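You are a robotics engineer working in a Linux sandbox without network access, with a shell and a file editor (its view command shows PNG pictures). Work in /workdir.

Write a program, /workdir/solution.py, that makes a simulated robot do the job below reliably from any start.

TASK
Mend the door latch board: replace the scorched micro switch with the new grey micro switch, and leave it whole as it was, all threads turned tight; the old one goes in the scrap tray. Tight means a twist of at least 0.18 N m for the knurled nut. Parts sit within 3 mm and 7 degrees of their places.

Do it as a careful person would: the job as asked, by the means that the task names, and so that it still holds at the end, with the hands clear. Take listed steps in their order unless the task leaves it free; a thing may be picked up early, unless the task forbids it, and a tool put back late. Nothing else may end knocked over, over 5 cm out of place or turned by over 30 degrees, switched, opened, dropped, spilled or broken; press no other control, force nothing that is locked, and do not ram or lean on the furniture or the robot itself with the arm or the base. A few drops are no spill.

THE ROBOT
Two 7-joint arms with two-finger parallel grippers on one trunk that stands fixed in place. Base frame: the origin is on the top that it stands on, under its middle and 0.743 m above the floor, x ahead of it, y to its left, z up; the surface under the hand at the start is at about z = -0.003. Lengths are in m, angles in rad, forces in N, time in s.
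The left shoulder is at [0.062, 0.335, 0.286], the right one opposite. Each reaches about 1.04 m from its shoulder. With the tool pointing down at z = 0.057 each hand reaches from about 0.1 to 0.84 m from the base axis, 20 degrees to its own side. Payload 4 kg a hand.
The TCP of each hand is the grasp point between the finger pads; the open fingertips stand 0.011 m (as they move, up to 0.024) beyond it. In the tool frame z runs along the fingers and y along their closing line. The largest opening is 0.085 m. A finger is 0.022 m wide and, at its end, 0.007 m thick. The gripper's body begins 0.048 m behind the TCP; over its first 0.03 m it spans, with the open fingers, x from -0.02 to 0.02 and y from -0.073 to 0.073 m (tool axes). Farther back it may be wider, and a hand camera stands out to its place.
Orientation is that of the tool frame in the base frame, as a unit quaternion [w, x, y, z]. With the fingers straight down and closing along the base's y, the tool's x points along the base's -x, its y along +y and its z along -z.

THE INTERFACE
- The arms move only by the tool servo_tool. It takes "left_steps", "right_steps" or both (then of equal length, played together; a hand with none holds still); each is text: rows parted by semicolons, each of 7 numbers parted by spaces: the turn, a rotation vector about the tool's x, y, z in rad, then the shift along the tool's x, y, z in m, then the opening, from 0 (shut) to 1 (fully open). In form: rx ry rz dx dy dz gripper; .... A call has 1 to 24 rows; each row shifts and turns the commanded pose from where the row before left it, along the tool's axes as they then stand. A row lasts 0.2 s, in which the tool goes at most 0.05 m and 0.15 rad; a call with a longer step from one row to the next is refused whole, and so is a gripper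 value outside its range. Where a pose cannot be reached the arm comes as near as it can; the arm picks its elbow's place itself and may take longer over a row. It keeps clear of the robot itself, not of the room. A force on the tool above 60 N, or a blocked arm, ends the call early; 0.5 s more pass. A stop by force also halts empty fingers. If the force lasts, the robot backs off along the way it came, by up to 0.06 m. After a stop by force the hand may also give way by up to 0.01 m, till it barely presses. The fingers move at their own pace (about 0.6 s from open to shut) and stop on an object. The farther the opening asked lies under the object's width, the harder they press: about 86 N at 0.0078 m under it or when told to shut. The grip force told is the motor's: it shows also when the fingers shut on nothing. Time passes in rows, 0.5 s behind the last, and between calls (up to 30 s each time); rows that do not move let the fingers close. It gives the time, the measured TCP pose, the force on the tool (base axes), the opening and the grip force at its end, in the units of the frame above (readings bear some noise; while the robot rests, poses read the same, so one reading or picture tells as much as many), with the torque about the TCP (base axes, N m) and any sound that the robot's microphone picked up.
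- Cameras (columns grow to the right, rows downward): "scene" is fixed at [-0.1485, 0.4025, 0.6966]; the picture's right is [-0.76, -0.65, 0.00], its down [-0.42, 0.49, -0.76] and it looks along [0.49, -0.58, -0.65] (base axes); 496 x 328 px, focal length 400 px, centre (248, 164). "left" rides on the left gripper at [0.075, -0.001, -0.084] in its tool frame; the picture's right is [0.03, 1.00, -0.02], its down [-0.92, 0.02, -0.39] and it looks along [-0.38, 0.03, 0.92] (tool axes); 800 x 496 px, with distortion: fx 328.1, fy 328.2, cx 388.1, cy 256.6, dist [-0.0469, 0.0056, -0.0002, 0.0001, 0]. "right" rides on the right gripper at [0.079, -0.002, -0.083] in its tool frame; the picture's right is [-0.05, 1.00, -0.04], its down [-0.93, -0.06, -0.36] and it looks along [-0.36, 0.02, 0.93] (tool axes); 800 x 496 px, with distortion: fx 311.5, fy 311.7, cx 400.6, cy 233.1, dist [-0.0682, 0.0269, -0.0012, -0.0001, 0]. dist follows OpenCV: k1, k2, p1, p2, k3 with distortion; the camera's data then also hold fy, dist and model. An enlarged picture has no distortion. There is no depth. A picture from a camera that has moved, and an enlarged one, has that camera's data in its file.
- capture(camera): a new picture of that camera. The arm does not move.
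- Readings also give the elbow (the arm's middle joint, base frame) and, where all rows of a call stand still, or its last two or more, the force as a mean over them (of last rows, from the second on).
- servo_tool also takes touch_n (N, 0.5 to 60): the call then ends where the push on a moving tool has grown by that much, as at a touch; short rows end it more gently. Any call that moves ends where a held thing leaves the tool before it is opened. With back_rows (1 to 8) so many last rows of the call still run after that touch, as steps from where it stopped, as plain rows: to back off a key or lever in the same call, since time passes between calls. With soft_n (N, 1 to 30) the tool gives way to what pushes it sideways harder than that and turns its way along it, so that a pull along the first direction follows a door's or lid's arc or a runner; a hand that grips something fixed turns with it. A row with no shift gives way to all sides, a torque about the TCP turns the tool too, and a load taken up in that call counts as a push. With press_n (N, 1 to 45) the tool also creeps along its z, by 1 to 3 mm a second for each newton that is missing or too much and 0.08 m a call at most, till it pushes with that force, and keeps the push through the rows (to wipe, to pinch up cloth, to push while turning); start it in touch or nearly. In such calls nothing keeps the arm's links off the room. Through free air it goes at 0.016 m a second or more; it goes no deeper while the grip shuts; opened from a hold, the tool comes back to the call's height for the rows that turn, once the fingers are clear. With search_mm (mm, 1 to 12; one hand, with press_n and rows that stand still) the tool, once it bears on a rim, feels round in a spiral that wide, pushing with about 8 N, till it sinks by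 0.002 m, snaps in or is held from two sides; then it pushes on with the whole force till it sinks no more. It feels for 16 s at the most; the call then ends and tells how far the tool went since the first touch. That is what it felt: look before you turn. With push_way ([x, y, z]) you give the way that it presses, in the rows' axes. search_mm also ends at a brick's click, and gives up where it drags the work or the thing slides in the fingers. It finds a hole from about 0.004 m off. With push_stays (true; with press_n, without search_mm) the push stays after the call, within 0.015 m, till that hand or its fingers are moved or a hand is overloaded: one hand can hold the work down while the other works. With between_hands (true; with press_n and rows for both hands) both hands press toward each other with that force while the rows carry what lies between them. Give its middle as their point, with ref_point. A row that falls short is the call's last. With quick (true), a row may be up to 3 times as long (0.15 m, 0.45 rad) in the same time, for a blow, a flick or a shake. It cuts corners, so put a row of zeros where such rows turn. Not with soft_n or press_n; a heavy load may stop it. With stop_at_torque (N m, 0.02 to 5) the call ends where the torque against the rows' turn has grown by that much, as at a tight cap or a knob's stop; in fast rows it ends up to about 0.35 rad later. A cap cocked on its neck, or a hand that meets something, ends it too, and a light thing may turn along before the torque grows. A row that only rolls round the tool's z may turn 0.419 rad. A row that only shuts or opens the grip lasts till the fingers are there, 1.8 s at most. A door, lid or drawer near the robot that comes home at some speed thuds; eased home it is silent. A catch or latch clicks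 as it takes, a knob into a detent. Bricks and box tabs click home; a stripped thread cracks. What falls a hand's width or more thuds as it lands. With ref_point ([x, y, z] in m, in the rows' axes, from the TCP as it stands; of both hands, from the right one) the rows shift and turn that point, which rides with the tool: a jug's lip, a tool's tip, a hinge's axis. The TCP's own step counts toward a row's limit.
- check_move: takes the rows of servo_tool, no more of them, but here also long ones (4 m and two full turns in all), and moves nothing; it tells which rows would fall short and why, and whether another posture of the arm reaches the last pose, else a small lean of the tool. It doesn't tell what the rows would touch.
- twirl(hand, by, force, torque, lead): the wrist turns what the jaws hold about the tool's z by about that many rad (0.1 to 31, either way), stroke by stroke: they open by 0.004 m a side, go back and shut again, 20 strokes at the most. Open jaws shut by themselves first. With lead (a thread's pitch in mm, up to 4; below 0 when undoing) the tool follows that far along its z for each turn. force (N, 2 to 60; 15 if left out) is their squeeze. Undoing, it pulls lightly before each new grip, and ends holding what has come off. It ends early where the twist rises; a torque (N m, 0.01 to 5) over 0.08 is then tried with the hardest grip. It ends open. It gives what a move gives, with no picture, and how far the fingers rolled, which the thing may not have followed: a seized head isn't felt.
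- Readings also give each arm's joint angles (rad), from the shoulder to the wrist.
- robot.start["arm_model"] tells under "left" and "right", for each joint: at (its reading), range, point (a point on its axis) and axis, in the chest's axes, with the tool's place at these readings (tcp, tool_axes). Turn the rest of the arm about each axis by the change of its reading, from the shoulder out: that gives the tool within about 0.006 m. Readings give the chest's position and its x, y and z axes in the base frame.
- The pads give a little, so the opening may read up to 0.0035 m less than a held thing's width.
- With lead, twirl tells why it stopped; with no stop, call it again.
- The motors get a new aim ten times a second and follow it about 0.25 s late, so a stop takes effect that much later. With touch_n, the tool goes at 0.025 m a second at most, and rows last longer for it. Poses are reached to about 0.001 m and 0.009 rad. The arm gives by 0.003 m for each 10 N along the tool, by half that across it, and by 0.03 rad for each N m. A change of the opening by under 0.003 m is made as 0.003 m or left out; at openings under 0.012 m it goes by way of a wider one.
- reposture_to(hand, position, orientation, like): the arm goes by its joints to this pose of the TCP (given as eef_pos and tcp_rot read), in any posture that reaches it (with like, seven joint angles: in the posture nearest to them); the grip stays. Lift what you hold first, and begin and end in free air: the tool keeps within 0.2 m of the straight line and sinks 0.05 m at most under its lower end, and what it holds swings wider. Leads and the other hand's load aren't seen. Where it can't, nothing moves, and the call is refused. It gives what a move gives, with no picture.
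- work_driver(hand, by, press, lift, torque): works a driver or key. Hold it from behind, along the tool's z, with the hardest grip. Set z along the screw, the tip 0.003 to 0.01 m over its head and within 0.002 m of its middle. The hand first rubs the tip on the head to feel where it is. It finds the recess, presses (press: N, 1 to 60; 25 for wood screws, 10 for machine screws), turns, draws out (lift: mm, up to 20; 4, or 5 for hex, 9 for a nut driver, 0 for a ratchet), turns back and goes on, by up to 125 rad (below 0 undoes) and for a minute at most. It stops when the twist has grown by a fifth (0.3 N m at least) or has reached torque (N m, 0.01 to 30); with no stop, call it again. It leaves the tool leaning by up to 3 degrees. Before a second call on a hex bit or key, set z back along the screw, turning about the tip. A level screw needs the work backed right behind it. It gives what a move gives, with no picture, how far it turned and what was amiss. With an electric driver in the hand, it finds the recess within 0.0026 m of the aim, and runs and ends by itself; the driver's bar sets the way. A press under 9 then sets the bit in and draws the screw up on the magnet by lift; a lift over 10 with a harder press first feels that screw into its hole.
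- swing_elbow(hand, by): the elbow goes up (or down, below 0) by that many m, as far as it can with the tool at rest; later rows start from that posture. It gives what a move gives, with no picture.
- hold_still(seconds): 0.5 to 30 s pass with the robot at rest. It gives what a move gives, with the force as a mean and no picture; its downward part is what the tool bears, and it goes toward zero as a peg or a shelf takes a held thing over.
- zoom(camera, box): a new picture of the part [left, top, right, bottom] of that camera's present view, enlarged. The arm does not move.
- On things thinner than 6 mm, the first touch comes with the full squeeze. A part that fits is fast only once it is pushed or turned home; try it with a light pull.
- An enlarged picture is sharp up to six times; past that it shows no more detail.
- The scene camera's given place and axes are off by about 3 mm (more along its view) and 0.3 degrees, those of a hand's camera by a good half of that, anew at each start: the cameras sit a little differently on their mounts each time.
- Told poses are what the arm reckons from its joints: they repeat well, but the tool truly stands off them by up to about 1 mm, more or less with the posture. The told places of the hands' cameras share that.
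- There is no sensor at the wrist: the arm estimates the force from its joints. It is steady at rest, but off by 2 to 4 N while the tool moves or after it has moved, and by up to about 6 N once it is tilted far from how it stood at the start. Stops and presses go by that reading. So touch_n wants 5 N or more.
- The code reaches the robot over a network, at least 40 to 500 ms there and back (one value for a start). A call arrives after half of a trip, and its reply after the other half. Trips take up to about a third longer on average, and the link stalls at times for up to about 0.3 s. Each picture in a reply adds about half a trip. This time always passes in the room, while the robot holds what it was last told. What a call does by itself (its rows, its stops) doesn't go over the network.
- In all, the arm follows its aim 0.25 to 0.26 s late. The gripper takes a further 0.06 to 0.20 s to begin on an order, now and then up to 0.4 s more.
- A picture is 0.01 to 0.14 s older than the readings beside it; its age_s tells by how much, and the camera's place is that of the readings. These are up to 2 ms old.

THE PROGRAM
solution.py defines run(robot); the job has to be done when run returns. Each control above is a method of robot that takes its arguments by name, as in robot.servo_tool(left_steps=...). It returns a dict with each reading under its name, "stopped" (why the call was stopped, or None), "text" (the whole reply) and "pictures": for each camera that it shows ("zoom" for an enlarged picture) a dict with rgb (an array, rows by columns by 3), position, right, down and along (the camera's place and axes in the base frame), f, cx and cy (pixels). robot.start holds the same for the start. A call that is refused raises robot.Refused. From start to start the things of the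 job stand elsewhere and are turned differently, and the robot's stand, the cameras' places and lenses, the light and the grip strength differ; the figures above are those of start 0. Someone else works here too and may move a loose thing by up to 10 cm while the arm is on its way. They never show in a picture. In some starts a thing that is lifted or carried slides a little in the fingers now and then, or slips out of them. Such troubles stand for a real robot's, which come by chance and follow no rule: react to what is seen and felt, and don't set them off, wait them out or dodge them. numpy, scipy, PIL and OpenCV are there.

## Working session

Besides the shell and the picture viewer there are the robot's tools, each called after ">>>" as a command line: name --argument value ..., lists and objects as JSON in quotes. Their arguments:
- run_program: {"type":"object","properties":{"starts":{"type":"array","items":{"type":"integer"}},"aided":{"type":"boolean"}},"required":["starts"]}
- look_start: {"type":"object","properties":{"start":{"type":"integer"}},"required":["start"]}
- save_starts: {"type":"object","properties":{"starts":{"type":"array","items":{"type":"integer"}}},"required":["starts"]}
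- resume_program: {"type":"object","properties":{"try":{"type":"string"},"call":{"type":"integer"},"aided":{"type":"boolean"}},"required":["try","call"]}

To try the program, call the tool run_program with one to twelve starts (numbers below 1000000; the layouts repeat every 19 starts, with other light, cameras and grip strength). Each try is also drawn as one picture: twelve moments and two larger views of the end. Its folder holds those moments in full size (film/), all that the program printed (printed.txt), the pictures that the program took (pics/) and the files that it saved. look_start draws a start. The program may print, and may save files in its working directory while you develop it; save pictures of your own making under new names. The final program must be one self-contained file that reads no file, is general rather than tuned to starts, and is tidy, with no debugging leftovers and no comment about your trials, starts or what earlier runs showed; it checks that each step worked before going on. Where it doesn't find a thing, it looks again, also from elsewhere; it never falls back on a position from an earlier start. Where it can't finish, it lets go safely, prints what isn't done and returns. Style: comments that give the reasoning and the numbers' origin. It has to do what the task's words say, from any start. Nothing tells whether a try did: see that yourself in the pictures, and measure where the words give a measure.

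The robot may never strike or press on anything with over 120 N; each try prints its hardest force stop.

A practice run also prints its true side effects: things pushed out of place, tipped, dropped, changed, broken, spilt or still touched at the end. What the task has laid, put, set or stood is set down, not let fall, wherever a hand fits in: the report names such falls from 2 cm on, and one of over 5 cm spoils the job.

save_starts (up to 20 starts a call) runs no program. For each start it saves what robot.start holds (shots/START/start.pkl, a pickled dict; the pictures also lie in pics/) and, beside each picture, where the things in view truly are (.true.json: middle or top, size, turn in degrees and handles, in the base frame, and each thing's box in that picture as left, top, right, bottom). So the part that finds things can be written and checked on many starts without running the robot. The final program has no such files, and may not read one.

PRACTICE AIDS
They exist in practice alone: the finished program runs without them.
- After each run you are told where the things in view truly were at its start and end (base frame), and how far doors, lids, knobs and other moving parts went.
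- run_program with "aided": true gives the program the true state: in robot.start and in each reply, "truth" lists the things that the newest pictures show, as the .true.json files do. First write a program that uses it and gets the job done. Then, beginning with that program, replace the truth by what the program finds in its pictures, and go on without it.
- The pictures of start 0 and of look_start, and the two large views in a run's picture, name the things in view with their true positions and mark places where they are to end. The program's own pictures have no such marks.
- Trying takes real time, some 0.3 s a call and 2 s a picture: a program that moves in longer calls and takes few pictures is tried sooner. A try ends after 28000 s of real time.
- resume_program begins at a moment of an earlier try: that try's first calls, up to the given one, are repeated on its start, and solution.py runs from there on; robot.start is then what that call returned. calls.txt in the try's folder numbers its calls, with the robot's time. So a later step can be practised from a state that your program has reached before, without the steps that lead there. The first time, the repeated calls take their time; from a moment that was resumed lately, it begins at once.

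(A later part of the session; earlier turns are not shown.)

```bash
cd /workdir && cat src/d_room.py src/e_hand.py src/f_parts.py
```

```text
# -------------------------------------------------------------- free space

class Room:
    """The free space over the bench, in cells of 1 cm. A cell is free once bare mat was seen
    through it; the rest counts as filled, up to 0.3 m (the leaflet and the tallest bottles)."""

    CELL = 0.01

    def __init__(self, bench, shoulders):
        self.bench = bench
        self.cells = lattice(self.CELL, 0.65, 0.7, 0.16) + [0.35, 0, bench + 0.165]
        self.ground = self.cells[:, :, 0]
        self.filled = self.cells[..., 2] < bench + 0.3
        # The robot's own posts, as ends and radius: the leaning pole with its foot and bracket,
        # and each arm's column, on which the idle arm stands upright.
        self.posts = [((0, -0.01, 0.1), (-0.13, -0.01, 0.85), 0.025), ((0, 0, 0), (0, 0, 0.07), 0.058)]
        self.posts += [((x, y, 0), (x, y, 1), 0.05) for x, y, _ in shoulders]
        self.feet = np.array([foot for foot, _, _ in self.posts[1:]])
        self.update([])

    def carve(self, view):
        self.filled[self.filled] = view.read(view.bare, self.cells[self.filled]) == 0

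    def update(self, footprints):
        """Works out distances. Pictures cannot clear the space right over a thing, so the known
        things come in by their footprints: (pose, least x y, greatest x y, height)."""
        filled, levels = self.filled.copy(), self.cells[0, 0, :, 2] - self.bench
        filled[..., 9:] = np.logical_and.accumulate(filled[..., 9:], axis=-1)   # nothing floats
        heights = (filled * levels).max(-1)
        taken = heights > 0
        for foot in self.feet:
            heights[norm((self.ground - foot)[..., :2]) < 0.095] = 0
        for margin in (0.02, 0.004):
            for pose, low, high, height in footprints:
                local = pose.inverse()(self.ground)[..., :2]
                inside = ((local > low - margin) & (local < high + margin)).all(-1)
                heights[inside] = 0 if margin > 0.01 else np.maximum(heights[inside], height)
        self.spare_ground = ndimage.distance_transform_edt(~taken & (heights == 0), self.CELL)
        self.distances = ndimage.distance_transform_edt(levels > heights[..., None], self.CELL)

    def lookup(self, table, points):
        index = ((points - self.cells[0, 0, 0]) / self.CELL)[..., :table.ndim]
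        return ndimage.map_coordinates(table, np.moveaxis(index, -1, 0), order=1, mode="nearest")

    def gaps(self, points):
        """Distances from points to the nearest thing, and to the nearest post."""
        above = np.maximum(points[..., 2] - self.cells[0, 0, -1, 2], 0)
        things, posts = self.lookup(self.distances, points) + above - self.CELL / 2, np.inf
        for foot, head, radius in self.posts:
            axis, out = np.subtract(head, foot), points - foot
            share = np.clip(out @ axis / (axis @ axis), 0, 1)
            posts = np.minimum(posts, norm(out - share[..., None] * axis) - radius)
        return np.array([np.minimum(things, points[..., 2] - self.bench), posts])


# ------------------------------------------------------------------ an arm

UPPER_ARM, FOREARM, WRIST_TO_TCP = 0.4208, 0.3144, 0.3095       # from the arm's model
FULL_SPAN, LEAST_SPAN = 0.72, 0.255     # shoulder to wrist, a little inside the elbow's range
WIDEST = 0.085
CARRY = 0.105       # TCP over the bench, at which a held part clears the studs and nuts
ALOFT = 0.38        # TCP height at which the fingers clear everything on the bench


class Hand:
    """One arm with its gripper and camera."""

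    def __init__(self, robot, side):
        self.robot, self.side, self.reply = robot, side, robot.start
        model = robot.start["arm_model"][side]
        self.shoulder = np.add(robot.start["chest position"],
                               [*model["point"][0][:2], model["point"][1][2]])
        self.sense = np.sign(model["axis"][0][2])       # the two arms are mirror images
        self.aim, self.readings, self.opening = self.pose, 1, 1.0
        self.whole_view, self.first_view = View(robot.start["pictures"][side]), None
        self.told_mount = self.mount = self.pose.inverse() * self.whole_view.camera
        self.room, self.setbacks, self.chance = None, 0, np.random.default_rng(0)

    # -- readings and plain moves

    @property
    def pose(self):
        w, *xyz = self.reply[f"{self.side}_tcp_rot"]
        return Pose(self.reply[f"{self.side}_eef_pos"], Rotation.from_quat([*xyz, w]).as_matrix())

    @property
    def width(self):
        return self.reply[f"{self.side}_gripper_width"]

    @property
    def squeeze(self):
        return self.reply[f"{self.side}_grasp_force"]

    def steps(self, rows):
        text = "; ".join(" ".join(f"{x:.4f}" for x in (*row, self.opening)) for row in rows)
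        return {f"{self.side}_steps": text}

    def rows(self, poses):
        """Rows from the aim through the poses, rounded as the robot reads them."""
        rows, aim = [], self.aim
        for pose in poses:
            step = aim.inverse() * pose
            rows.append(np.round([*turn_of(step.R), *step.p], 4))
            aim = aim * Pose(rows[-1][3:], turn(rows[-1][:3]))
        return rows

    def servo(self, rows, **options):
        """Plays rows and keeps track of the aim. Gives the reason of a stop, or None."""
        rows = np.round(rows, 4)
        for first in range(0, len(rows), 24):
            self.reply = self.robot.servo_tool(**self.steps(rows[first:first + 24]), **options)
            for row in rows[first:first + 24]:
                self.aim = self.aim * Pose(row[3:], turn(row[:3]))
            if self.reply["stopped"] or "press_n" in options:
                self.aim, self.readings = self.pose, 1
            if self.reply["stopped"]:
                break
        return self.reply["stopped"]

    def control(self, name, **arguments):
        """A built-in control; the aim is then wherever it left the tool."""
        self.reply = getattr(self.robot, name)(hand=self.side, **arguments)
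        self.aim, self.readings = self.pose, 1
        return self.reply["stopped"]

    def follow(self, poses):
        """Goes through free air. Each pose is reached with a scatter of some 0.5 mm, so the aim
        is drawn toward the mean of the last few readings, not set to the last one."""
        stopped = self.servo(self.rows([*poses, poses[-1]]))
        distance, angle = self.aim.apart(self.pose)
        if stopped or distance > 0.006 or angle > 0.05:
            self.aim, self.readings = self.pose, 1
            raise Trouble(stopped or "the arm fell short of its aim")
        self.readings = min(self.readings + 1, 5)
        self.aim = self.aim.toward(self.pose, 1 / self.readings)

    def line(self, goal, step):
        distance, angle = self.aim.apart(goal)
        count = int(max(distance / step, angle / 0.14)) + 1
        return [self.aim.toward(goal, (i + 1) / count) for i in range(count)]

    def move(self, goal, step=0.03):
        self.follow(self.line(goal, step))

    def feel(self, goal, force=8, step=3 * MM):
        """Creeps toward a pose; true if it met something. 8 N is twice the force's error."""
        start, readings = self.aim, self.readings
        stopped = self.servo(self.rows(self.line(goal, step)), touch_n=force)
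        way = goal.p - start.p
        share = (self.pose.p - start.p) @ way / (way @ way)
        if stopped:                     # the aim stays on the line, as far as the tool got
            self.aim, self.readings = start.toward(goal, share), min(readings, 2)
        elif (1 - share) * norm(way) > 4 * MM:          # stretched far, the arm gives instead
            self.servo(self.rows([start.toward(goal, share)]))
            return True
        return bool(stopped)

    def rise(self, height):
        """Near the end of its reach the arm may lag behind; the next move makes up for that."""
        with contextlib.suppress(Trouble):
            self.move(self.leaned(self.aim.moved(height * Z)), 0.01)

    def swing(self, tool, axis, angle, rise=0.0, hop=0.0):
        """Turns the tool, which stands about at the pose `tool`, round the upright line through
        `axis`, anticlockwise from above. It goes up by `hop` first, and by `rise` on the way.
        Only a plain roll may go 0.4 rad in a row."""
        count = int(abs(angle) / (0.4 if tool.R[2, 2] < -0.9999 else 0.14)) + 1
        offset = self.aim * tool.inverse()
        stopped = self.servo(self.rows(
            offset * tool.turned(share * angle * Z, axis).moved((hop + share * rise) * Z)
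            for share in np.linspace(0, 1, count + 1)))
        if stopped:
            raise Trouble(stopped)

    def set_opening(self, width):
        """The fingers go there with the next move."""
        self.opening = float(np.clip(width / WIDEST, 0, 1))

    def grip(self, width):
        self.set_opening(width)
        self.servo(np.zeros((2, 6)))

    # -- the camera

    def view(self, picture):
        """The camera's first picture shows the bench before the robot, so its green holds."""
        view = View(picture)
        view.tool = view.camera * self.told_mount.inverse()
        view.camera, view.fingers = view.tool * self.mount, fingers_shape(self.width)
        self.first_view = self.first_view or view
        view.green = self.first_view.green
        return view

    def capture(self):
        return self.view(self.robot.capture(camera=self.side)["pictures"][self.side])

    def zoom(self, points, margin):
        """An enlarged picture (six times at most) of the points and `margin` m around them."""
        whole = self.whole_view
        whole.camera = self.pose * self.mount
        around = margin * np.concatenate([whole.camera.R.T[:2], -whole.camera.R.T[:2]])
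        pixels = whole.project(np.reshape(points, (-1, 1, 3)) + around).reshape(-1, 2)
        low, high = np.clip([pixels.min(0), pixels.max(0)], 0, whole.size)
        size = whole.size * max(*((high - low) / whole.size), 1 / 6)
        corner = np.clip((low + high - size) / 2, 0, whole.size - size)
        box = [int(x) for x in (*corner, *(corner + size))]
        return self.view(self.robot.zoom(camera=self.side, box=box)["pictures"]["zoom"])

    def calibrate(self):
        """The camera's told place is a few mm off. The open pads show where it really sits."""
        pads = pads_shape(self.width / MM)
        view = self.zoom(self.pose(pads.samples[:, 0]), 8 * MM)
        view.fingers = Shape()
        shifts = lattice(MM, 6 * MM, 6 * MM, 6 * MM).reshape(-1, 3)
        _, tool = best(match(pads, [view.tool], shifts, view, 0.5 * MM))
        tool, _, score = fit(pads, tool, [view], (1, 0.6, 0.4, 0.4), (3, 3, 3), (0.002,) * 3)
        if score > 0.7:
            self.mount = tool.inverse() * view.camera
        return score > 0.7

    # -- postures

    def elbow(self, wrist):
        """Where the elbow is when it stands highest."""
        span = np.clip(norm(wrist - self.shoulder), 0.2, 0.73)
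        way = unit(wrist - self.shoulder)
        along = (UPPER_ARM ** 2 - FOREARM ** 2 + span ** 2) / (2 * span)
        return self.shoulder + along * way + np.sqrt(UPPER_ARM ** 2 - along ** 2) * unit(Z - way[2] * way)

    def reaches(self, pose):
        """With the elbow up and a margin on the wrist's bend (2.04) and roll (3.05)."""
        wrist = pose(-WRIST_TO_TCP * Z)
        forearm = unit(wrist - self.elbow(wrist)) @ pose.R
        return (LEAST_SPAN - MM < norm(wrist - self.shoulder) < FULL_SPAN + MM
                and forearm[2] > np.cos(1.98) and abs(heading(forearm)) < 2.8)

    def leaned(self, pose):
        """The pose, leaned about the fingertips just as far as the arm's span needs."""
        sideways = unit(np.cross(pose.p - self.shoulder, Z))
        for _ in range(5):
            span = norm(pose(-WRIST_TO_TCP * Z) - self.shoulder)
            excess = span - np.clip(span, LEAST_SPAN, FULL_SPAN)
            if abs(excess) < MM / 2:
                break
            pose = pose.turned(sideways * np.clip(excess / 0.27, -0.2, 0.2), pose(0.02 * Z))
        return pose

    def polar(self, pose):
        """Distance and bearing from the shoulder, height, and roll and lean against that bearing.
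        Moves that are straight in these terms never wind the wrist up to its stop."""
        out = pose.p - self.shoulder
        axes = turn(-heading(out) * Z) @ pose.R
        lean = unit(np.cross(axes[:, 2], Z)) * np.arccos(np.clip(-axes[2, 2], -1, 1))
        roll = heading(turn(-lean) @ axes[:, 0])
        return np.array([norm(out[:2]), heading(out), pose.p[2], roll, *lean[:2]])

    def from_polar(self, polar):
        distance, bearing, height, roll, *lean = polar
        foot = Pose([*self.shoulder[:2], 0], turn(bearing * Z))
        return foot * Pose([distance, 0, height], turn([*lean, 0]) @ pointing_down(roll))

    def reposture(self, bearing, *bends):
        """Brings the whole arm into the upright plane at this bearing."""
        slants = np.cumsum(bends)
        reach = np.array([UPPER_ARM, FOREARM, WRIST_TO_TCP])
        pose = Pose(self.shoulder, turn(bearing * Z)) * Pose(
            [reach @ np.sin(slants), 0, reach @ np.cos(slants)], turn(slants[2] * Y) @ turn(np.pi * Z))
        self.control("reposture_to", position=pose.p.tolist(),
                     orientation=np.roll(Rotation.from_matrix(pose.R).as_quat(), 1).tolist(),
                     like=[float(self.sense * bearing), bends[0], 0, bends[1], 0, bends[2], 0])

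    def draw_in(self):
        """Straight up, then toward the robot's middle, where no wall can stand."""
        start = self.polar(self.aim)
        above = np.array([*start[:2], max(start[2], ALOFT), *start[3:]])
        self.follow(self.path([start, above, [0.34, 0.45 * self.sense, 0.43, start[3], 0, 0]]))

    def stand_by(self):
        self.reposture(0.4 * self.sense, 0.0, 0.3, 0.7)

    def get_ready(self):
        self.reposture(0.7 * self.sense, 0.1, 1.35, np.pi - 1.45)

    # -- routes

    def gaps(self, poses, load=0.0):
        """The least gaps of the hand, as a set of balls, to things and to posts, for each pose.
        A held part reaches out by `load` along the tool's x."""
        camera = self.mount(-0.012 * Z)
        balls = np.array([(x, 0, 0.015, 0.012) for x in np.linspace(-load, load, 6)] + [
            (0, 0, -0.005, 0.03), (0, 0.047, -0.06, 0.021), (0, -0.047, -0.06, 0.021),
            (0, 0, -0.085, 0.04), (0, 0, -0.125, 0.04), (*camera, 0.025),
            (0.055, 0.028, -0.16, 0.025), (0.055, -0.028, -0.16, 0.025),
            *((0, 0, -z, 0.047) for z in (0.17, 0.22, 0.27, 0.31))])
        centres = np.array([pose(balls[:, :3]) for pose in poses])
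        # The fingers and their load are meant to come down among low things.
        centres[:, :7, 2] = np.maximum(centres[:, :7, 2], self.room.bench + CARRY)
        return (self.room.gaps(centres) - balls[:, 3]).min(-1)

    def path(self, corners):
        poses = []
        for a, b in zip(corners, corners[1:]):
            change = np.subtract(b, a)
            length = norm(change[:3] * [1, max(a[0], b[0]), 1])
            angle = abs(change[1] + change[3]) + norm(change[4:]) + abs(change[1]) / 2
            count = int(max(length / 0.03, angle / 0.13)) + 1
            for share in np.linspace(0, 1, count + 1)[1:]:
                pose, last = self.leaned(self.from_polar(a + share * change)), (poses or [self.aim])[-1]
                parts = int(max(np.divide(last.apart(pose), (0.045, 0.145)))) + 1
                poses += [last.toward(pose, (i + 1) / parts) for i in range(parts)]
        return poses

    def routes(self, goal, load):
        """Ways to the goal (up, across, down), the low and short ones first, that come no nearer
        to anything than 2 cm, or than their ends are."""
        start, end = self.polar(self.aim), self.polar(goal)
        from_things, from_posts = np.clip(self.gaps([self.aim, goal], load).min(1) - 0.004, 0.004, 0.02)
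        on_the_spot = norm((goal.p - self.aim.p)[:2]) < 0.012 and self.aim.apart(goal)[1] < 0.3
        lowest = max(start[2], end[2], 0 if on_the_spot else self.room.bench + CARRY)
        heights = [*np.arange(lowest, ALOFT - 0.03, 0.05), max(lowest, ALOFT)]
        detours = [(0, 0), (-0.08, 0), (0.08, 0), (0, 0.15), (0, -0.15), (-0.08, 0.2), (-0.08, -0.2)]
        for height, detour in itertools.product(heights, [None, *detours]):
            corners = np.array([start, start, start, end, end, end])
            corners[1:5, 2] = height
            if detour:                                  # the hand turns only at a spot between
                corners[2:4, :2] = (start[:2] + end[:2]) / 2 + detour
            poses = self.path(corners if detour else corners[[0, 1, 4, 5]])
            things, posts = self.gaps(poses, load)
            across = [pose.p[2] > height - 0.008 and not on_the_spot for pose in poses]
            if things[across].min(initial=1) >= from_things and posts.min() >= from_posts:
                yield poses

    def can_follow(self, poses):
        """The robot checks 24 poses at a time: those nearest to a post, and a spread of the rest."""
        picked = {*np.argsort(self.gaps(poses)[1])[:4], *np.linspace(len(poses) - 1, 0, 20).astype(int)}
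        reply = self.robot.check_move(**self.steps(self.rows(poses[i] for i in sorted(picked))))
        return f"{self.side} hand would fall short" not in reply

    def costs(self, poses, load=0.0):
        """How awkward poses are: 0 with 3 cm all round, 1 at 2 cm, and steeply more below that.
        The arm refuses poses from about 15 mm off the robot's own posts on."""
        gaps = self.gaps(poses, load)
        crowding = [100, 100] @ np.maximum(0.03 - gaps, 0) + [300, 1000] @ np.maximum(0.019 - gaps, 0)
        return np.where([self.reaches(pose) for pose in poses] & (gaps[1] > 0.005), crowding, np.inf)

    def raise_elbow(self):
        """Rolling makes the elbow drift aside, which uses up the wrist's range."""
        highest = self.elbow(self.pose(-WRIST_TO_TCP * Z))
        if norm(highest - self.reply[f"{self.side}_elbow"]) > 0.1:
            with contextlib.suppress(self.robot.Refused):
                self.control("swing_elbow", by=0.2)

    def go_over(self, poses, penalties, hover, load=0.0):
        """Travels to `hover` m over the handiest of the poses, and gives its index. After
        setbacks, near-equal poses are shuffled, so that the same one is not tried over again."""
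        turns = [abs(self.polar(pose)[3] - self.polar(self.aim)[3] / 2) for pose in poses]
        costs = self.costs(poses, load) + penalties + 0.1 * np.array(turns)
        costs += min(self.setbacks, 5) * self.chance.random(len(costs))
        self.raise_elbow()
        for index in np.argsort(costs)[:min(20, np.isfinite(costs).sum())]:
            over = self.leaned(poses[index].moved(hover * Z))
            for route in itertools.islice(self.routes(over, load), 3):
                if self.can_follow([*route, poses[index]]):
                    log('go_over', index, len(poses), 'cost', costs[index], 'gap', self.gaps([poses[index]], load), 'route gap', self.gaps(route, load).min(1), 'top', max(p.p[2] for p in route), self.polar(over))  #DEV
                    self.follow(route)
                    return index
        raise NoWay("the hand found no clear way there")


# ------------------------------------------------------ the things of the job

PITCH = 0.8 * MM            # the studs are M5
THREAD = 6.5 * PITCH        # how far a nut rises from tight to free

# A way for the fingers to close on a part: along which of its lines, round which point, on what
# width, how far to either side the pads may sit (all in mm), and what speaks against it.
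Jaw = collections.namedtuple("Jaw", "line middle width leeway penalty")


class Thing:
    """A thing's outline, the box round it, and where it was last seen."""

    rests = [np.eye(3)]         # the ways in which it can lie, by their steps from upright
    passing = 0.5               # share of the outline that must lie on edges
    play = 0.0                  # how far its size may be off

    def __init__(self, name, shape, pose=None):
        self.name, self.shape, self.pose = name, shape, pose
        self.low, self.high = shape.samples[:, 0].min(0) * [1, 1, 0], shape.samples[:, 0].max(0)
        self.corners = np.array(list(itertools.product(*zip(self.low, self.high))))
        self.middle, self.size = (self.low + self.high) / 2, self.high - self.low

    def seen_at(self, pose):
        self.pose = pose

    def lying(self, axes, centre, ground):
        """Its pose when it lies at that height with these axes, its middle over `centre`."""
        pose = Pose(centre - axes @ self.middle, axes)
        return pose.moved((ground - pose(self.corners)[:, 2].min()) * Z)

    def covers(self, point, margin):
        local = self.pose.inverse()([*point[:2], self.pose(self.middle)[2]])
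        return bool(((local > self.low - margin) & (local < self.high + margin))[:2].all())

    def overhangs(self, points):
        """Which points lie in or under the thing."""
        return self.shape.hides(self.pose, points, points.mean(0) + Z, 0.5 * MM)

    def background(self, view):
        return view.mat

    def may_show(self, view):
        """The pixels whose colour could be its own."""
        return ~view.greenish

    def fills(self, view, pose):
        """Whether the picture has its colour where its body would be."""
        low, high = self.shape.boxes[0]
        body = (low + high) / 2 + lattice(0.13, 0.4, 0.4, 0.4).reshape(-1, 3) * (high - low)
        return view.read(self.may_show(view), pose(body)).mean() > 0.7

    def resembles(self, blob):
        """Seen aslant, a thing looks wider by up to its height."""
        height, short, long = np.sort(self.size)
        return (0.6 * long < blob.long < 1.15 * long + 1.2 * height
                and 0.55 * short < blob.short < 1.15 * short + 1.5 * height)


class Tray(Thing):
    play = 0.05

    def background(self, view):
        return (tint(view.blurred(1))[..., 0] < 0.5).astype(np.uint8)      # all that is not red

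    def fills(self, view, pose):
        return True


class Part(Thing):
    """A part of the board. `home` is its pose on the board, `lead_in` the length of the pins or
    studs that it goes over, and `grip` the tool's pose in its frame while it is held."""

    round = False

    def __init__(self, name, shape, board, home, lead_in):
        self.home, self.lead_in = Pose(np.multiply(home, shape.unit)), lead_in * shape.unit
        self.grip = self.colour = None
        super().__init__(name, shape, board.pose * self.home)

    def note_colour(self, views, cover=None):
        """Its colour is that of its upper face, without what `cover` hides of it."""
        low, high = self.shape.boxes[0]
        face = self.pose((low + high) / 2 + lattice(0.07, 0.42, 0.42, 0.42).reshape(-1, 3) * (high - low))
        face, colours = face[face[:, 2] > face[:, 2].max() - MM], []
        for view in views:
            hidden = cover is not None and cover.shape.hides(cover.pose, face, view.camera.p, MM)
            colours += list(view.read(view.rgb, face[view.sees(face) > hidden]))
        if not colours:
            raise Trouble(f"the {self.name} is hidden")
        self.colour = np.median(colours, axis=0)

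    def grasps(self):
        """(tool pose, jaw, penalty) for the ways to take it, upright or leaning about the line
        on which the fingers close."""
        ground, size, found = self.pose(self.corners)[:, 2].min(), self.shape.unit, []
        for jaw, side, lean in itertools.product(self.jaws(), (-1, 1), np.arange(-3, 6) * np.pi / 16):
            line = self.pose.R @ jaw.line
            if abs(line[2]) > 0.72:
                continue
            axes = pointing_down(heading(line) + side * np.pi / 2) @ turn(lean * Y)
            tips = self.pose(np.multiply(jaw.middle, size)) + 3 * MM * axes[:, 2]
            # The pads' corners (5 mm round, 6 mm out) stay 1.5 mm off the ground.
            tips[2] = max(tips[2], ground + (6.5 + 6 * abs(np.sin(lean)) - 5 * np.cos(lean)) * MM)
            found.append((Pose(tips - tip_reach(jaw.width * size) * axes[:, 2], axes), jaw,
                          jaw.penalty + (lean != 0) + 2 * abs(lean) + 30 * line[2] ** 2))
        return found

    def rest_for(self, grip):
        """Index of the first rest in which a tool with this grip can set the part down. The hand
        clears the bench up to 40 degrees of lean toward its camera and 60 away from it, so a
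        part that has fallen over is righted by a quarter turn with each grasp."""
        rises = np.array([(rest @ grip.R)[2] for rest in self.rests])      # of the tool's axes
        fine = [-0.65 < x < 0.87 and abs(y) < 0.3 and z < 0 for x, y, z in rises]
        return fine.index(True) if any(fine) else int(rises[:, 2].argmin())


class Switch(Part):
    rests = [turn(np.pi / 2 * quarters) for quarters in (0 * X, -X, Y, -Y, 2 * Y)]

    def __init__(self, name, board, scale, seat):
        super().__init__(name, switch_shape(scale), board, (seat * SEAT_PITCH, 0, PLATE_TOP), 6.5)

    def jaws(self):
        """Taken toward the terminals, the pads do not press the plunger."""
        middle = (0, -4.5, 5)
        return [Jaw(X, middle, 15.7, 13, 0), Jaw(Z, middle, 10.1, 13, 0), Jaw(Y, middle, 36.4, 6, 4)]

    def may_show(self, view):
        """The one that has not been seen yet is grey. Blue and red lie 0.4 to 1 from that."""
        own = view.green + GREY if self.colour is None else tint(self.colour)
        alike = norm(tint(view.blurred(1)) - own) < 0.24 + 0.25 * norm(own - view.green - GREY)
        return alike & ~view.greenish


class Bar(Part):
    rests = [turn(angle * X) for angle in (0, 1.75, -1.75, np.pi)]      # on its side it leans on its rib

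    def __init__(self, board, scale):
        super().__init__("keeper bar", bar_shape(scale), board, (0, 0, BAR_FOOT), STUD_TOP - BAR_FOOT)

    def seen_at(self, pose):
        """Its ends look alike; it is taken to have turned the lesser way."""
        self.pose = pose * Pose(R=turn(np.pi * Z * (pose.R[:, 0] @ self.pose.R[:, 0] < 0)))

    def jaws(self):
        uppermost = ((0, 0, 9.7), 7.9) if self.pose.R[2, 2] > 0 else ((0, 0, 2.5), 11.6)
        return [Jaw(Y, *uppermost, 36, 0), Jaw(Z, (0, 0, 7.5), 15.1, 36, 0)]


class Nut(Part):
    rests = [turn(np.pi / 2 * quarters) for quarters in (0 * Y, Y, -Y, 2 * Y)]
    round = True
    passing = 0.35              # its edges are dark on dark

    def __init__(self, name, board, scale, side):
        foot = NUT_FOOT + THREAD / (scale * MM)         # its home is at the top of the thread
        super().__init__(name, nut_shape(scale), board, (side * STUD_X, 0, foot), STUD_TOP - foot)

    def seen_at(self, pose):
        """How far it is turned about its own axis does not show."""
        self.pose = Pose(pose.p, turn(heading(self.pose.R[:, 0]) * Z)) if pose.R[2, 2] > 0.995 else pose

    def may_show(self, view):
        """The light differs by a fifth or so across the bench."""
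        return view.blurred(1).max(-1) < 1.4 * self.colour.max()

    def jaws(self):
        level = unit(np.cross(self.pose.R[2], Z))
        upright = abs(self.pose.R[2, 2]) > 0.9
        lines = [turn(k * np.pi / 8 * Z) @ X for k in range(8)] if upright else [level]
        return [Jaw(line, (0, 0, 10), 2 * NUT_RADIUS, 5, 0) for line in lines]
```

```bash
cd /workdir && cat src/g_job.py
```

```text
# ----------------------------------------------------------------- the job

HOVER = 0.03        # from this far over a grasp the camera sees the whole part past the fingers
SLACK = 0.012       # how much wider than a part the fingers open


class Job:
    def __init__(self, robot):
        self.robot = robot
        self.hand, self.idle = Hand(robot, "left"), Hand(robot, "right")
        self.room = self.hand.room = self.idle.room = Room(-0.003, [self.hand.shoulder, self.idle.shoulder])
        self.board, self.tray = None, Tray("scrap tray", tray_shape())
        self.parts, self.nuts, self.switches, self.on_board = [], [], [], set()
        self.bar = self.old = self.new = self.held = self.missing = None

    # -- looking

    def note_things(self):
        things = [self.board, self.tray, *(p for p in self.parts if p not in self.on_board)]
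        self.room.update([(t.pose, t.low[:2], t.high[:2], t.size[2]) for t in things
                          if t is not None and t.pose is not None and t is not self.held])

    def look_down_on(self, point, height):
        """A whole picture with the camera about `height` over a point of the bench."""
        hand, poses, penalties = self.hand, [], []
        for roll, rise, aside in itertools.product(
                np.arange(-2, 2.1, 0.5), (0, 0.1, 0.2), (0 * X, X, -X, Y, -Y)):
            axes = pointing_down(heading(point - hand.shoulder) + roll) @ turn(0.15 * Y)
            place = point + (height + rise) * Z + 0.08 * aside - axes @ hand.mount.p
            poses.append(hand.leaned(Pose([*place[:2], min(place[2], ALOFT)], axes)))
            penalties.append(5 * rise + 0.5 * norm(aside) + 2 * norm(turn_of(axes.T @ poses[-1].R)))
        if not self.held:
            hand.set_opening(WIDEST)
        hand.go_over(poses, penalties, 0, self.load())
        view = hand.capture()
        self.room.carve(view)
        self.note_things()
        return view

    def lookouts(self):
        """Points of the bench over which the board and its surroundings show."""
        return self.board.pose([(0.22, -0.03, 0), (0.08, 0.1, 0), (-0.1, 0.1, 0), (-0.28, 0, 0),
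                                (0, -0.1, 0)])

    def board_guesses(self, views):
        """The board's outline, in several sizes, laid on each patch of about its size: patches
        of the last picture, and those that all pictures have in common."""
        shifts = lattice(3 * MM, 0.024, 0.024, 0).reshape(-1, 3)
        for used in (views[-1:], views)[:len(views)]:
            masks = [view.mat for view in used]
            for blob in blobs(used, masks, np.array([0.35, 0, 0.012]), 0.04, self.room.feet):
                if not (0.16 < blob.long < 0.3 and 0.06 < blob.short < 0.14):
                    continue
                for flip, scale in itertools.product((0, np.pi), (0.91, 0.97, 1.03, 1.09)):
                    poses = [Pose(blob.centre, turn(yaw * Z)) * Pose([0, -0.014, -0.015])
                             for yaw in blob.yaw + flip + np.linspace(-0.1, 0.1, 7)]
                    yield best(match(board_shape(scale), poses, shifts, views[-1], 2 * MM))[1], scale

    def find_board(self):
        """Gives the pictures taken, and the likeliest poses and scales of the board."""
        hand, views, calibrated = self.hand, [], False
        # These places lie close to the robot; the lean lets the camera see far beyond them.
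        for x, y, lean in ((0.3, 0.1, 0.25), (0.28, -0.1, 0.3), (0.42, 0, 0.4), (0.22, -0.14, 0.5),
                           (0.2, 0.06, 0.1), (0.38, 0.22, 0.2)):
            axes = pointing_down(heading([x, y, 0] - hand.shoulder)) @ turn(lean * Y)
            with contextlib.suppress(NoWay):
                hand.go_over([hand.leaned(Pose([x, y, ALOFT], axes))], [0], 0)
            views.append(hand.capture())
            calibrated = calibrated or hand.calibrate()
            self.room.carve(views[-1])
            score, guesses = fit_boards(self.board_guesses(views), views, (6, 4, 3, 3))
            log('board?', score, calibrated)  #DEV
            if score > 0.62 and calibrated:
                return views, guesses
        raise Trouble("the latch board was not found")

    def place_board(self, pose, scale):
        self.board = Thing("board", board_shape(scale, seats=(), bar=False, nuts=False), pose)

    def measure_board(self, guesses, views, reaches, passing):
        """Views from several places settle its height and its scale together."""
        score, guesses = fit_boards(guesses, views, reaches)
        shown('board', views[-1], board_shape(guesses[0][1]), guesses[0][0], score, guesses[0][1] * 180)  #DEV
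        if score < passing:
            raise Trouble("the latch board could not be measured")
        self.place_board(*guesses[0])
        return guesses

    def clear_view(self):
        """One hand does the whole job, as the board is clamped. The other stands upright."""
        if self.idle.pose.R[2, 2] < 0:
            for hand in (self.idle, self.hand):
                hand.draw_in()
            self.idle.stand_by()
        self.hand.get_ready()

    def survey(self):
        self.room.carve(View(self.robot.capture(camera="scene")["pictures"]["scene"]))
        views, guesses = self.find_board()
        self.place_board(*guesses[0])
        for point in self.lookouts():
            with contextlib.suppress(NoWay):
                views.append(self.look_down_on(point, 0.46))
        guesses = self.measure_board(guesses, views, (8, 6, 4, 3, 3), 0.55)
        close = []
        for x in (-0.07, 0.07):
            views.append(self.look_down_on(self.board.pose([x, -0.01, 0]), 0.25))
            close.append(self.hand.zoom(self.board.pose(self.board.corners), 0.005))
        self.measure_board(guesses, close, (4, 3, 2, 1.5, 1, 1), 0.68)
        self.list_parts(close)
        for thing in (self.tray, self.new):
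            self.find(thing, views)

    def list_parts(self, views):
        """The scorched switch is both darker and duller than the coloured ones beside it."""
        board, scale = self.board, self.board.shape.unit / MM
        self.nuts = [Nut("first nut", board, scale, -1), Nut("second nut", board, scale, 1)]
        self.bar = Bar(board, scale)
        self.switches = [Switch("sound switch", board, scale, seat) for seat in (-1, 0, 1)]
        for part in (*self.nuts, *self.switches):
            part.note_colour(views, self.bar)
        glow = [switch.colour.max() * (0.1 + norm(tint(switch.colour) - views[0].green - GREY))
                for switch in self.switches]
        log('glow', glow)  #DEV
        if min(glow) > 0.85 * np.median(glow):
            raise Trouble("the scorched switch cannot be told from the others")
        self.old = self.switches[int(np.argmin(glow))]
        self.new = Switch("new switch", board, scale, int(np.argmin(glow)) - 1)
        self.old.name, self.new.pose = "scorched switch", None
        self.on_board = {*self.nuts, self.bar, *self.switches}
        self.parts = [*self.nuts, self.bar, *self.switches, self.new]

    def candidates(self, thing, view):
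        """Blobs of its size that are not some other known thing, the nearest first."""
        centre = np.array([*view.camera.p[:2], self.board.pose.p[2] + 0.7 * thing.size[2]])
        others = [t for t in (self.board, *self.parts) if t is not thing and t.pose is not None]
        found = blobs([view], [thing.background(view)], centre, 0.3 * thing.size[:2].min(), self.room.feet)
        return sorted((b for b in found if thing.resembles(b) and not any(t.covers(b.centre, 0) for t in others)),
                      key=lambda blob: norm(blob.centre - centre))

    def plausible(self, thing, fits, view):
        """The fits as (score, pose), without those of the wrong colour or on some other part."""
        others = [part.pose(part.middle) for part in self.parts if part is not thing and part.pose]
        return [(score, pose) for pose, _, score in fits if score > 0.4 and thing.fills(view, pose)
                and all(norm(pose(thing.middle) - other) > 9 * MM for other in others)]

    def outlines_at(self, thing, centre, reach, yaw, sway, tilt):
        """Tries the thing's outline on a close picture: up to `reach` from a point, lying in each
        of its ways, turned within `sway` of `yaw` or of its right angles. Gives the picture and
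        the plausible fits."""
        radius, blur = thing.size.max() / 2, max(MM, thing.shape.error)
        ground = self.board.pose.p[2] + PLATE_TOP * self.board.shape.unit * self.board.covers(centre, 0)
        centre = np.array([*centre[:2], ground + thing.middle[2]])
        view = self.hand.zoom(centre, radius + reach + 0.004)
        shifts = lattice(1.5 * blur, reach, reach, 0)[:, :, 0]
        shifts = shifts[ndimage.binary_erosion(view.read(thing.may_show(view), centre + shifts),
                                               border_value=1)]
        if not len(shifts):
            return view, []
        starts = []
        for rest, quarter in itertools.product(thing.rests, range(4)):
            yaws = yaw + quarter * np.pi / 2 + lattice(2 * blur / radius, sway)[:, 0]
            poses = [thing.lying(turn(angle * Z) @ rest, centre, ground) for angle in yaws]
            starts.append(best(match(thing.shape, poses, shifts, view, blur)))
        starts.sort(key=lambda pair: -pair[0])
        reaches = np.array([2, 2, 1.5, 1, 0.7]) * blur / MM
        fits = [fit(thing.shape, pose, [view], reaches, (2, 2, 1), (tilt, tilt, 0.1), thing.play)
                for _, pose in starts[:12]]
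        return view, self.plausible(thing, fits, view)

    def recognise(self, thing, blob):
        """Whether a patch on the mat is the thing; its pose is then noted."""
        view, fits = self.outlines_at(thing, blob.centre, 6 * max(MM, thing.shape.error), blob.yaw,
                                      16 * MM / thing.size.max(), 0)
        if not fits: log('recognise nothing', thing.name, blob.centre)  #DEV
        return self.accept(thing, fits, view, 0.6)

    @staticmethod
    def accept(thing, fits, view, passing):
        """Notes the fit that explains most, if it is good enough. The score alone would not do:
        a part's plain side has so few edges that they would all be found on its other side too."""
        score, pose = max(fits, default=(0, None), key=lambda pair: (
            (pair[0] - 0.4) * len(view.outline(thing.shape, pair[1])[0])))
        if fits: shown(('recognise ' if passing == 0.6 else 'comb2 ') + thing.name, view, thing.shape, pose, score, [round(f[0], 2) for f in fits])  #DEV
        if score > passing:
            thing.seen_at(pose)
        return score > passing

    def comb(self, part, around):
        """A part that lies on or against something makes no patch of its own, and may lie aslant.
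        Its outline is tried all round a point; a second picture then settles height and slant."""
        whole, found = self.look_down_on(around, 0.26), []
        reach = max(0.03, part.size.max() / 3)
        tile = lattice(5 * MM, reach, reach, 0) + 0.015 * Z
        spots = around + lattice(2 * reach, 0.12, 0.12, 0).reshape(-1, 3)
        mask = part.may_show(whole) & ~whole.greenish
        for spot in sorted(spots, key=lambda spot: norm(spot - around)):
            if (whole.sees(spot + tile) & whole.read(mask, spot + tile)).sum() >= 4:
                view, fits = self.outlines_at(part, spot, reach, 0, np.pi / 4, 0.25)
                found += [(*best(fits), fits, view)] if fits else []
                if fits: shown('comb ' + part.name, view, part.shape, found[-1][1], found[-1][0])  #DEV
                if fits and found[-1][0] > 0.88:
                    break
        for _, pose, fits, first in sorted(found, key=lambda entry: -entry[0])[:3]:
            place = np.array([*pose.p[:2], around[2]])
            self.look_down_on(place + 0.08 * unit((place - first.camera.p) * [1, 1, 0]), 0.22)
            second = self.hand.zoom(pose(part.corners), 0.015)
            along_ray = lattice(MM, 0.025) * unit(first.camera.p - pose.p)
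            starts = match(part.shape, [pose for _, pose in fits], along_ray, second, MM)
            fits = [fit(part.shape, pose, [first, second], (3, 2, 2, 1.5, 1, 0.7), (2, 2, 4),
                        (0.2, 0.2, 0.1)) for _, pose in starts]
            if self.accept(part, self.plausible(part, fits, first), second, 0.65):
                return True
        return False

    def follow_hints(self, thing, hints, visited):
        """Looks closely where the thing may be, first where most hints agree."""
        for _ in range(4):
            hints = [a for a in hints if norm(a - self.board.pose.p) < 0.5
                     and all(norm(a - b) > 0.04 for b in visited)]
            if not hints:
                break
            point = hints[np.argmax([(norm(a - hints) < 0.02).sum() for a in hints])]
            visited.append(point)
            with contextlib.suppress(NoWay):
                seen = self.candidates(thing, self.look_down_on(point, 0.3))[:4]
                if any(norm(blob.centre - point) < 0.2 and self.recognise(thing, blob) for blob in seen):
                    return True
                hints += [blob.centre for blob in seen]
        return False

    def searches(self, thing, views):
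        """Looks where the thing was, then from over the whole bench, then among other things.
        Yields for each look whether it was found."""
        visited, last = [], [np.array([*thing.pose.p[:2], self.board.pose.p[2]])] if thing.pose else []
        hints = [blob.centre for view in views for blob in self.candidates(thing, view)]
        yield self.follow_hints(thing, hints + last, visited)
        with contextlib.suppress(NoWay):
            yield last and thing is not self.tray and self.comb(thing, last[0])
        stops = [*self.lookouts(), *self.board.pose([(-0.3, -0.2, 0), (0, -0.2, 0), (0.3, -0.2, 0)])]
        for point in stops:
            with contextlib.suppress(NoWay):
                seen = self.candidates(thing, self.look_down_on(point, 0.46))
                yield self.follow_hints(thing, [blob.centre for blob in seen], visited)
        if thing is not self.tray:
            for point in (self.board.pose.p, self.tray.pose.p, *stops):
                with contextlib.suppress(NoWay):
                    yield self.comb(thing, point)

    def find(self, thing, views=()):
        """Finds a thing. If the space round it is not known to be free, looks at that too."""
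        self.on_board.discard(thing)
        if not any(self.searches(thing, views)):
            raise Lost(f"the {thing.name} was not found")
        if isinstance(thing, Part) and self.is_home(thing):
            self.on_board.add(thing)
        self.note_things()
        for way in (X, Y, -X, -Y):
            if self.room.gaps(thing.pose.p + [0.06 * way + 0.12 * Z])[0, 0] < 0.02:
                with contextlib.suppress(NoWay):
                    self.look_down_on(thing.pose.p + 0.12 * way, 0.46)

    def sight(self, thing, tilt=0.0):
        """Measures a thing anew from where the hand is; false if it is no longer there."""
        view = self.hand.zoom(thing.pose(thing.corners), 6 * MM)
        reaches = np.array([3, 2, 1.5, 0.8, 0.3]) + 2 * thing.shape.error / MM
        pose, _, score = fit(thing.shape, thing.pose, [view], reaches, (2, 2, 1), (tilt, tilt, 0.1), thing.play)
        shown('sight ' + thing.name, view, thing.shape, pose, score, (pose.p - thing.pose.p) / MM)  #DEV
        if score > thing.passing:
            thing.seen_at(pose)
        return score > thing.passing

    def sight_board(self, part):
        """Measures the board from over a part's home, which cancels the arm's own error there."""
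        board, scale = self.board, self.board.shape.unit / MM
        seats = [round(p.home.p[0] / board.shape.unit / SEAT_PITCH) for p in self.on_board if isinstance(p, Switch)]
        shape = board_shape(scale, seats, self.bar in self.on_board, nuts=False)
        view = self.hand.zoom((board.pose * part.home)(part.corners), 0.035)
        pose, _, score = fit(shape, board.pose, [view], (2, 1.5, 1, 0.7), (1, 1, 0.3), (0, 0, 0.003))
        shown('board near ' + part.name, view, shape, pose, score, ((pose * part.home).p - (board.pose * part.home).p) / MM)  #DEV
        return pose if score > 0.3 else board.pose

    def holds(self):
        """The thinnest thing that is gripped, the bar's rib, reads 7 mm."""
        return self.held is not None and self.hand.width > 4 * MM and self.hand.squeeze > 5

    def sight_held(self):
        """Measures how the part sits between the pads, along which it can slide and pivot.
        False if that cannot be made out."""
        part, hand = self.held, self.hand
        if not self.holds():
            raise Trouble(f"the {part.name} slipped out of the fingers")
        view = hand.zoom((hand.pose * part.grip.inverse())(part.corners), 8 * MM)
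        start = view.tool * part.grip.inverse()
        for _ in range(2):
            pose, _, score = fit(part.shape, start, [view], (2, 1.5, 1, 0.7), (1.5, 0.5, 0.7),
                                 (0.01, 0.04, 0 if part.round else 0.01), axes=view.tool.R)
            shown('held ' + part.name, view, part.shape, pose, score, view.tool.R.T @ (pose.p - start.p) / MM, view.tool.R.T @ turn_of(pose.R @ start.R.T))  #DEV
            if score > part.passing - 0.1:
                part.pose, part.grip = pose, pose.inverse() * view.tool
                return True
            pivots = [start.turned(angle * view.tool.R[:, 1], view.tool(0.02 * Z))
                      for angle in np.linspace(-0.5, 0.5, 25)]
            shifts = lattice(1.5 * MM, 9 * MM, 0, 4.5 * MM).reshape(-1, 3) @ view.tool.R.T
            _, start = best(match(part.shape, pivots, shifts, view, MM))
        return False

    def is_home(self, part):
        """Inside what the task allows (3 mm and 7 degrees) by the error of measuring it."""
        distance, angle = part.pose.apart(self.board.pose * part.home)
        return distance < 2.5 * MM and (part.pose.R[2, 2] > 0.99 if part.round else angle < 0.08)
```

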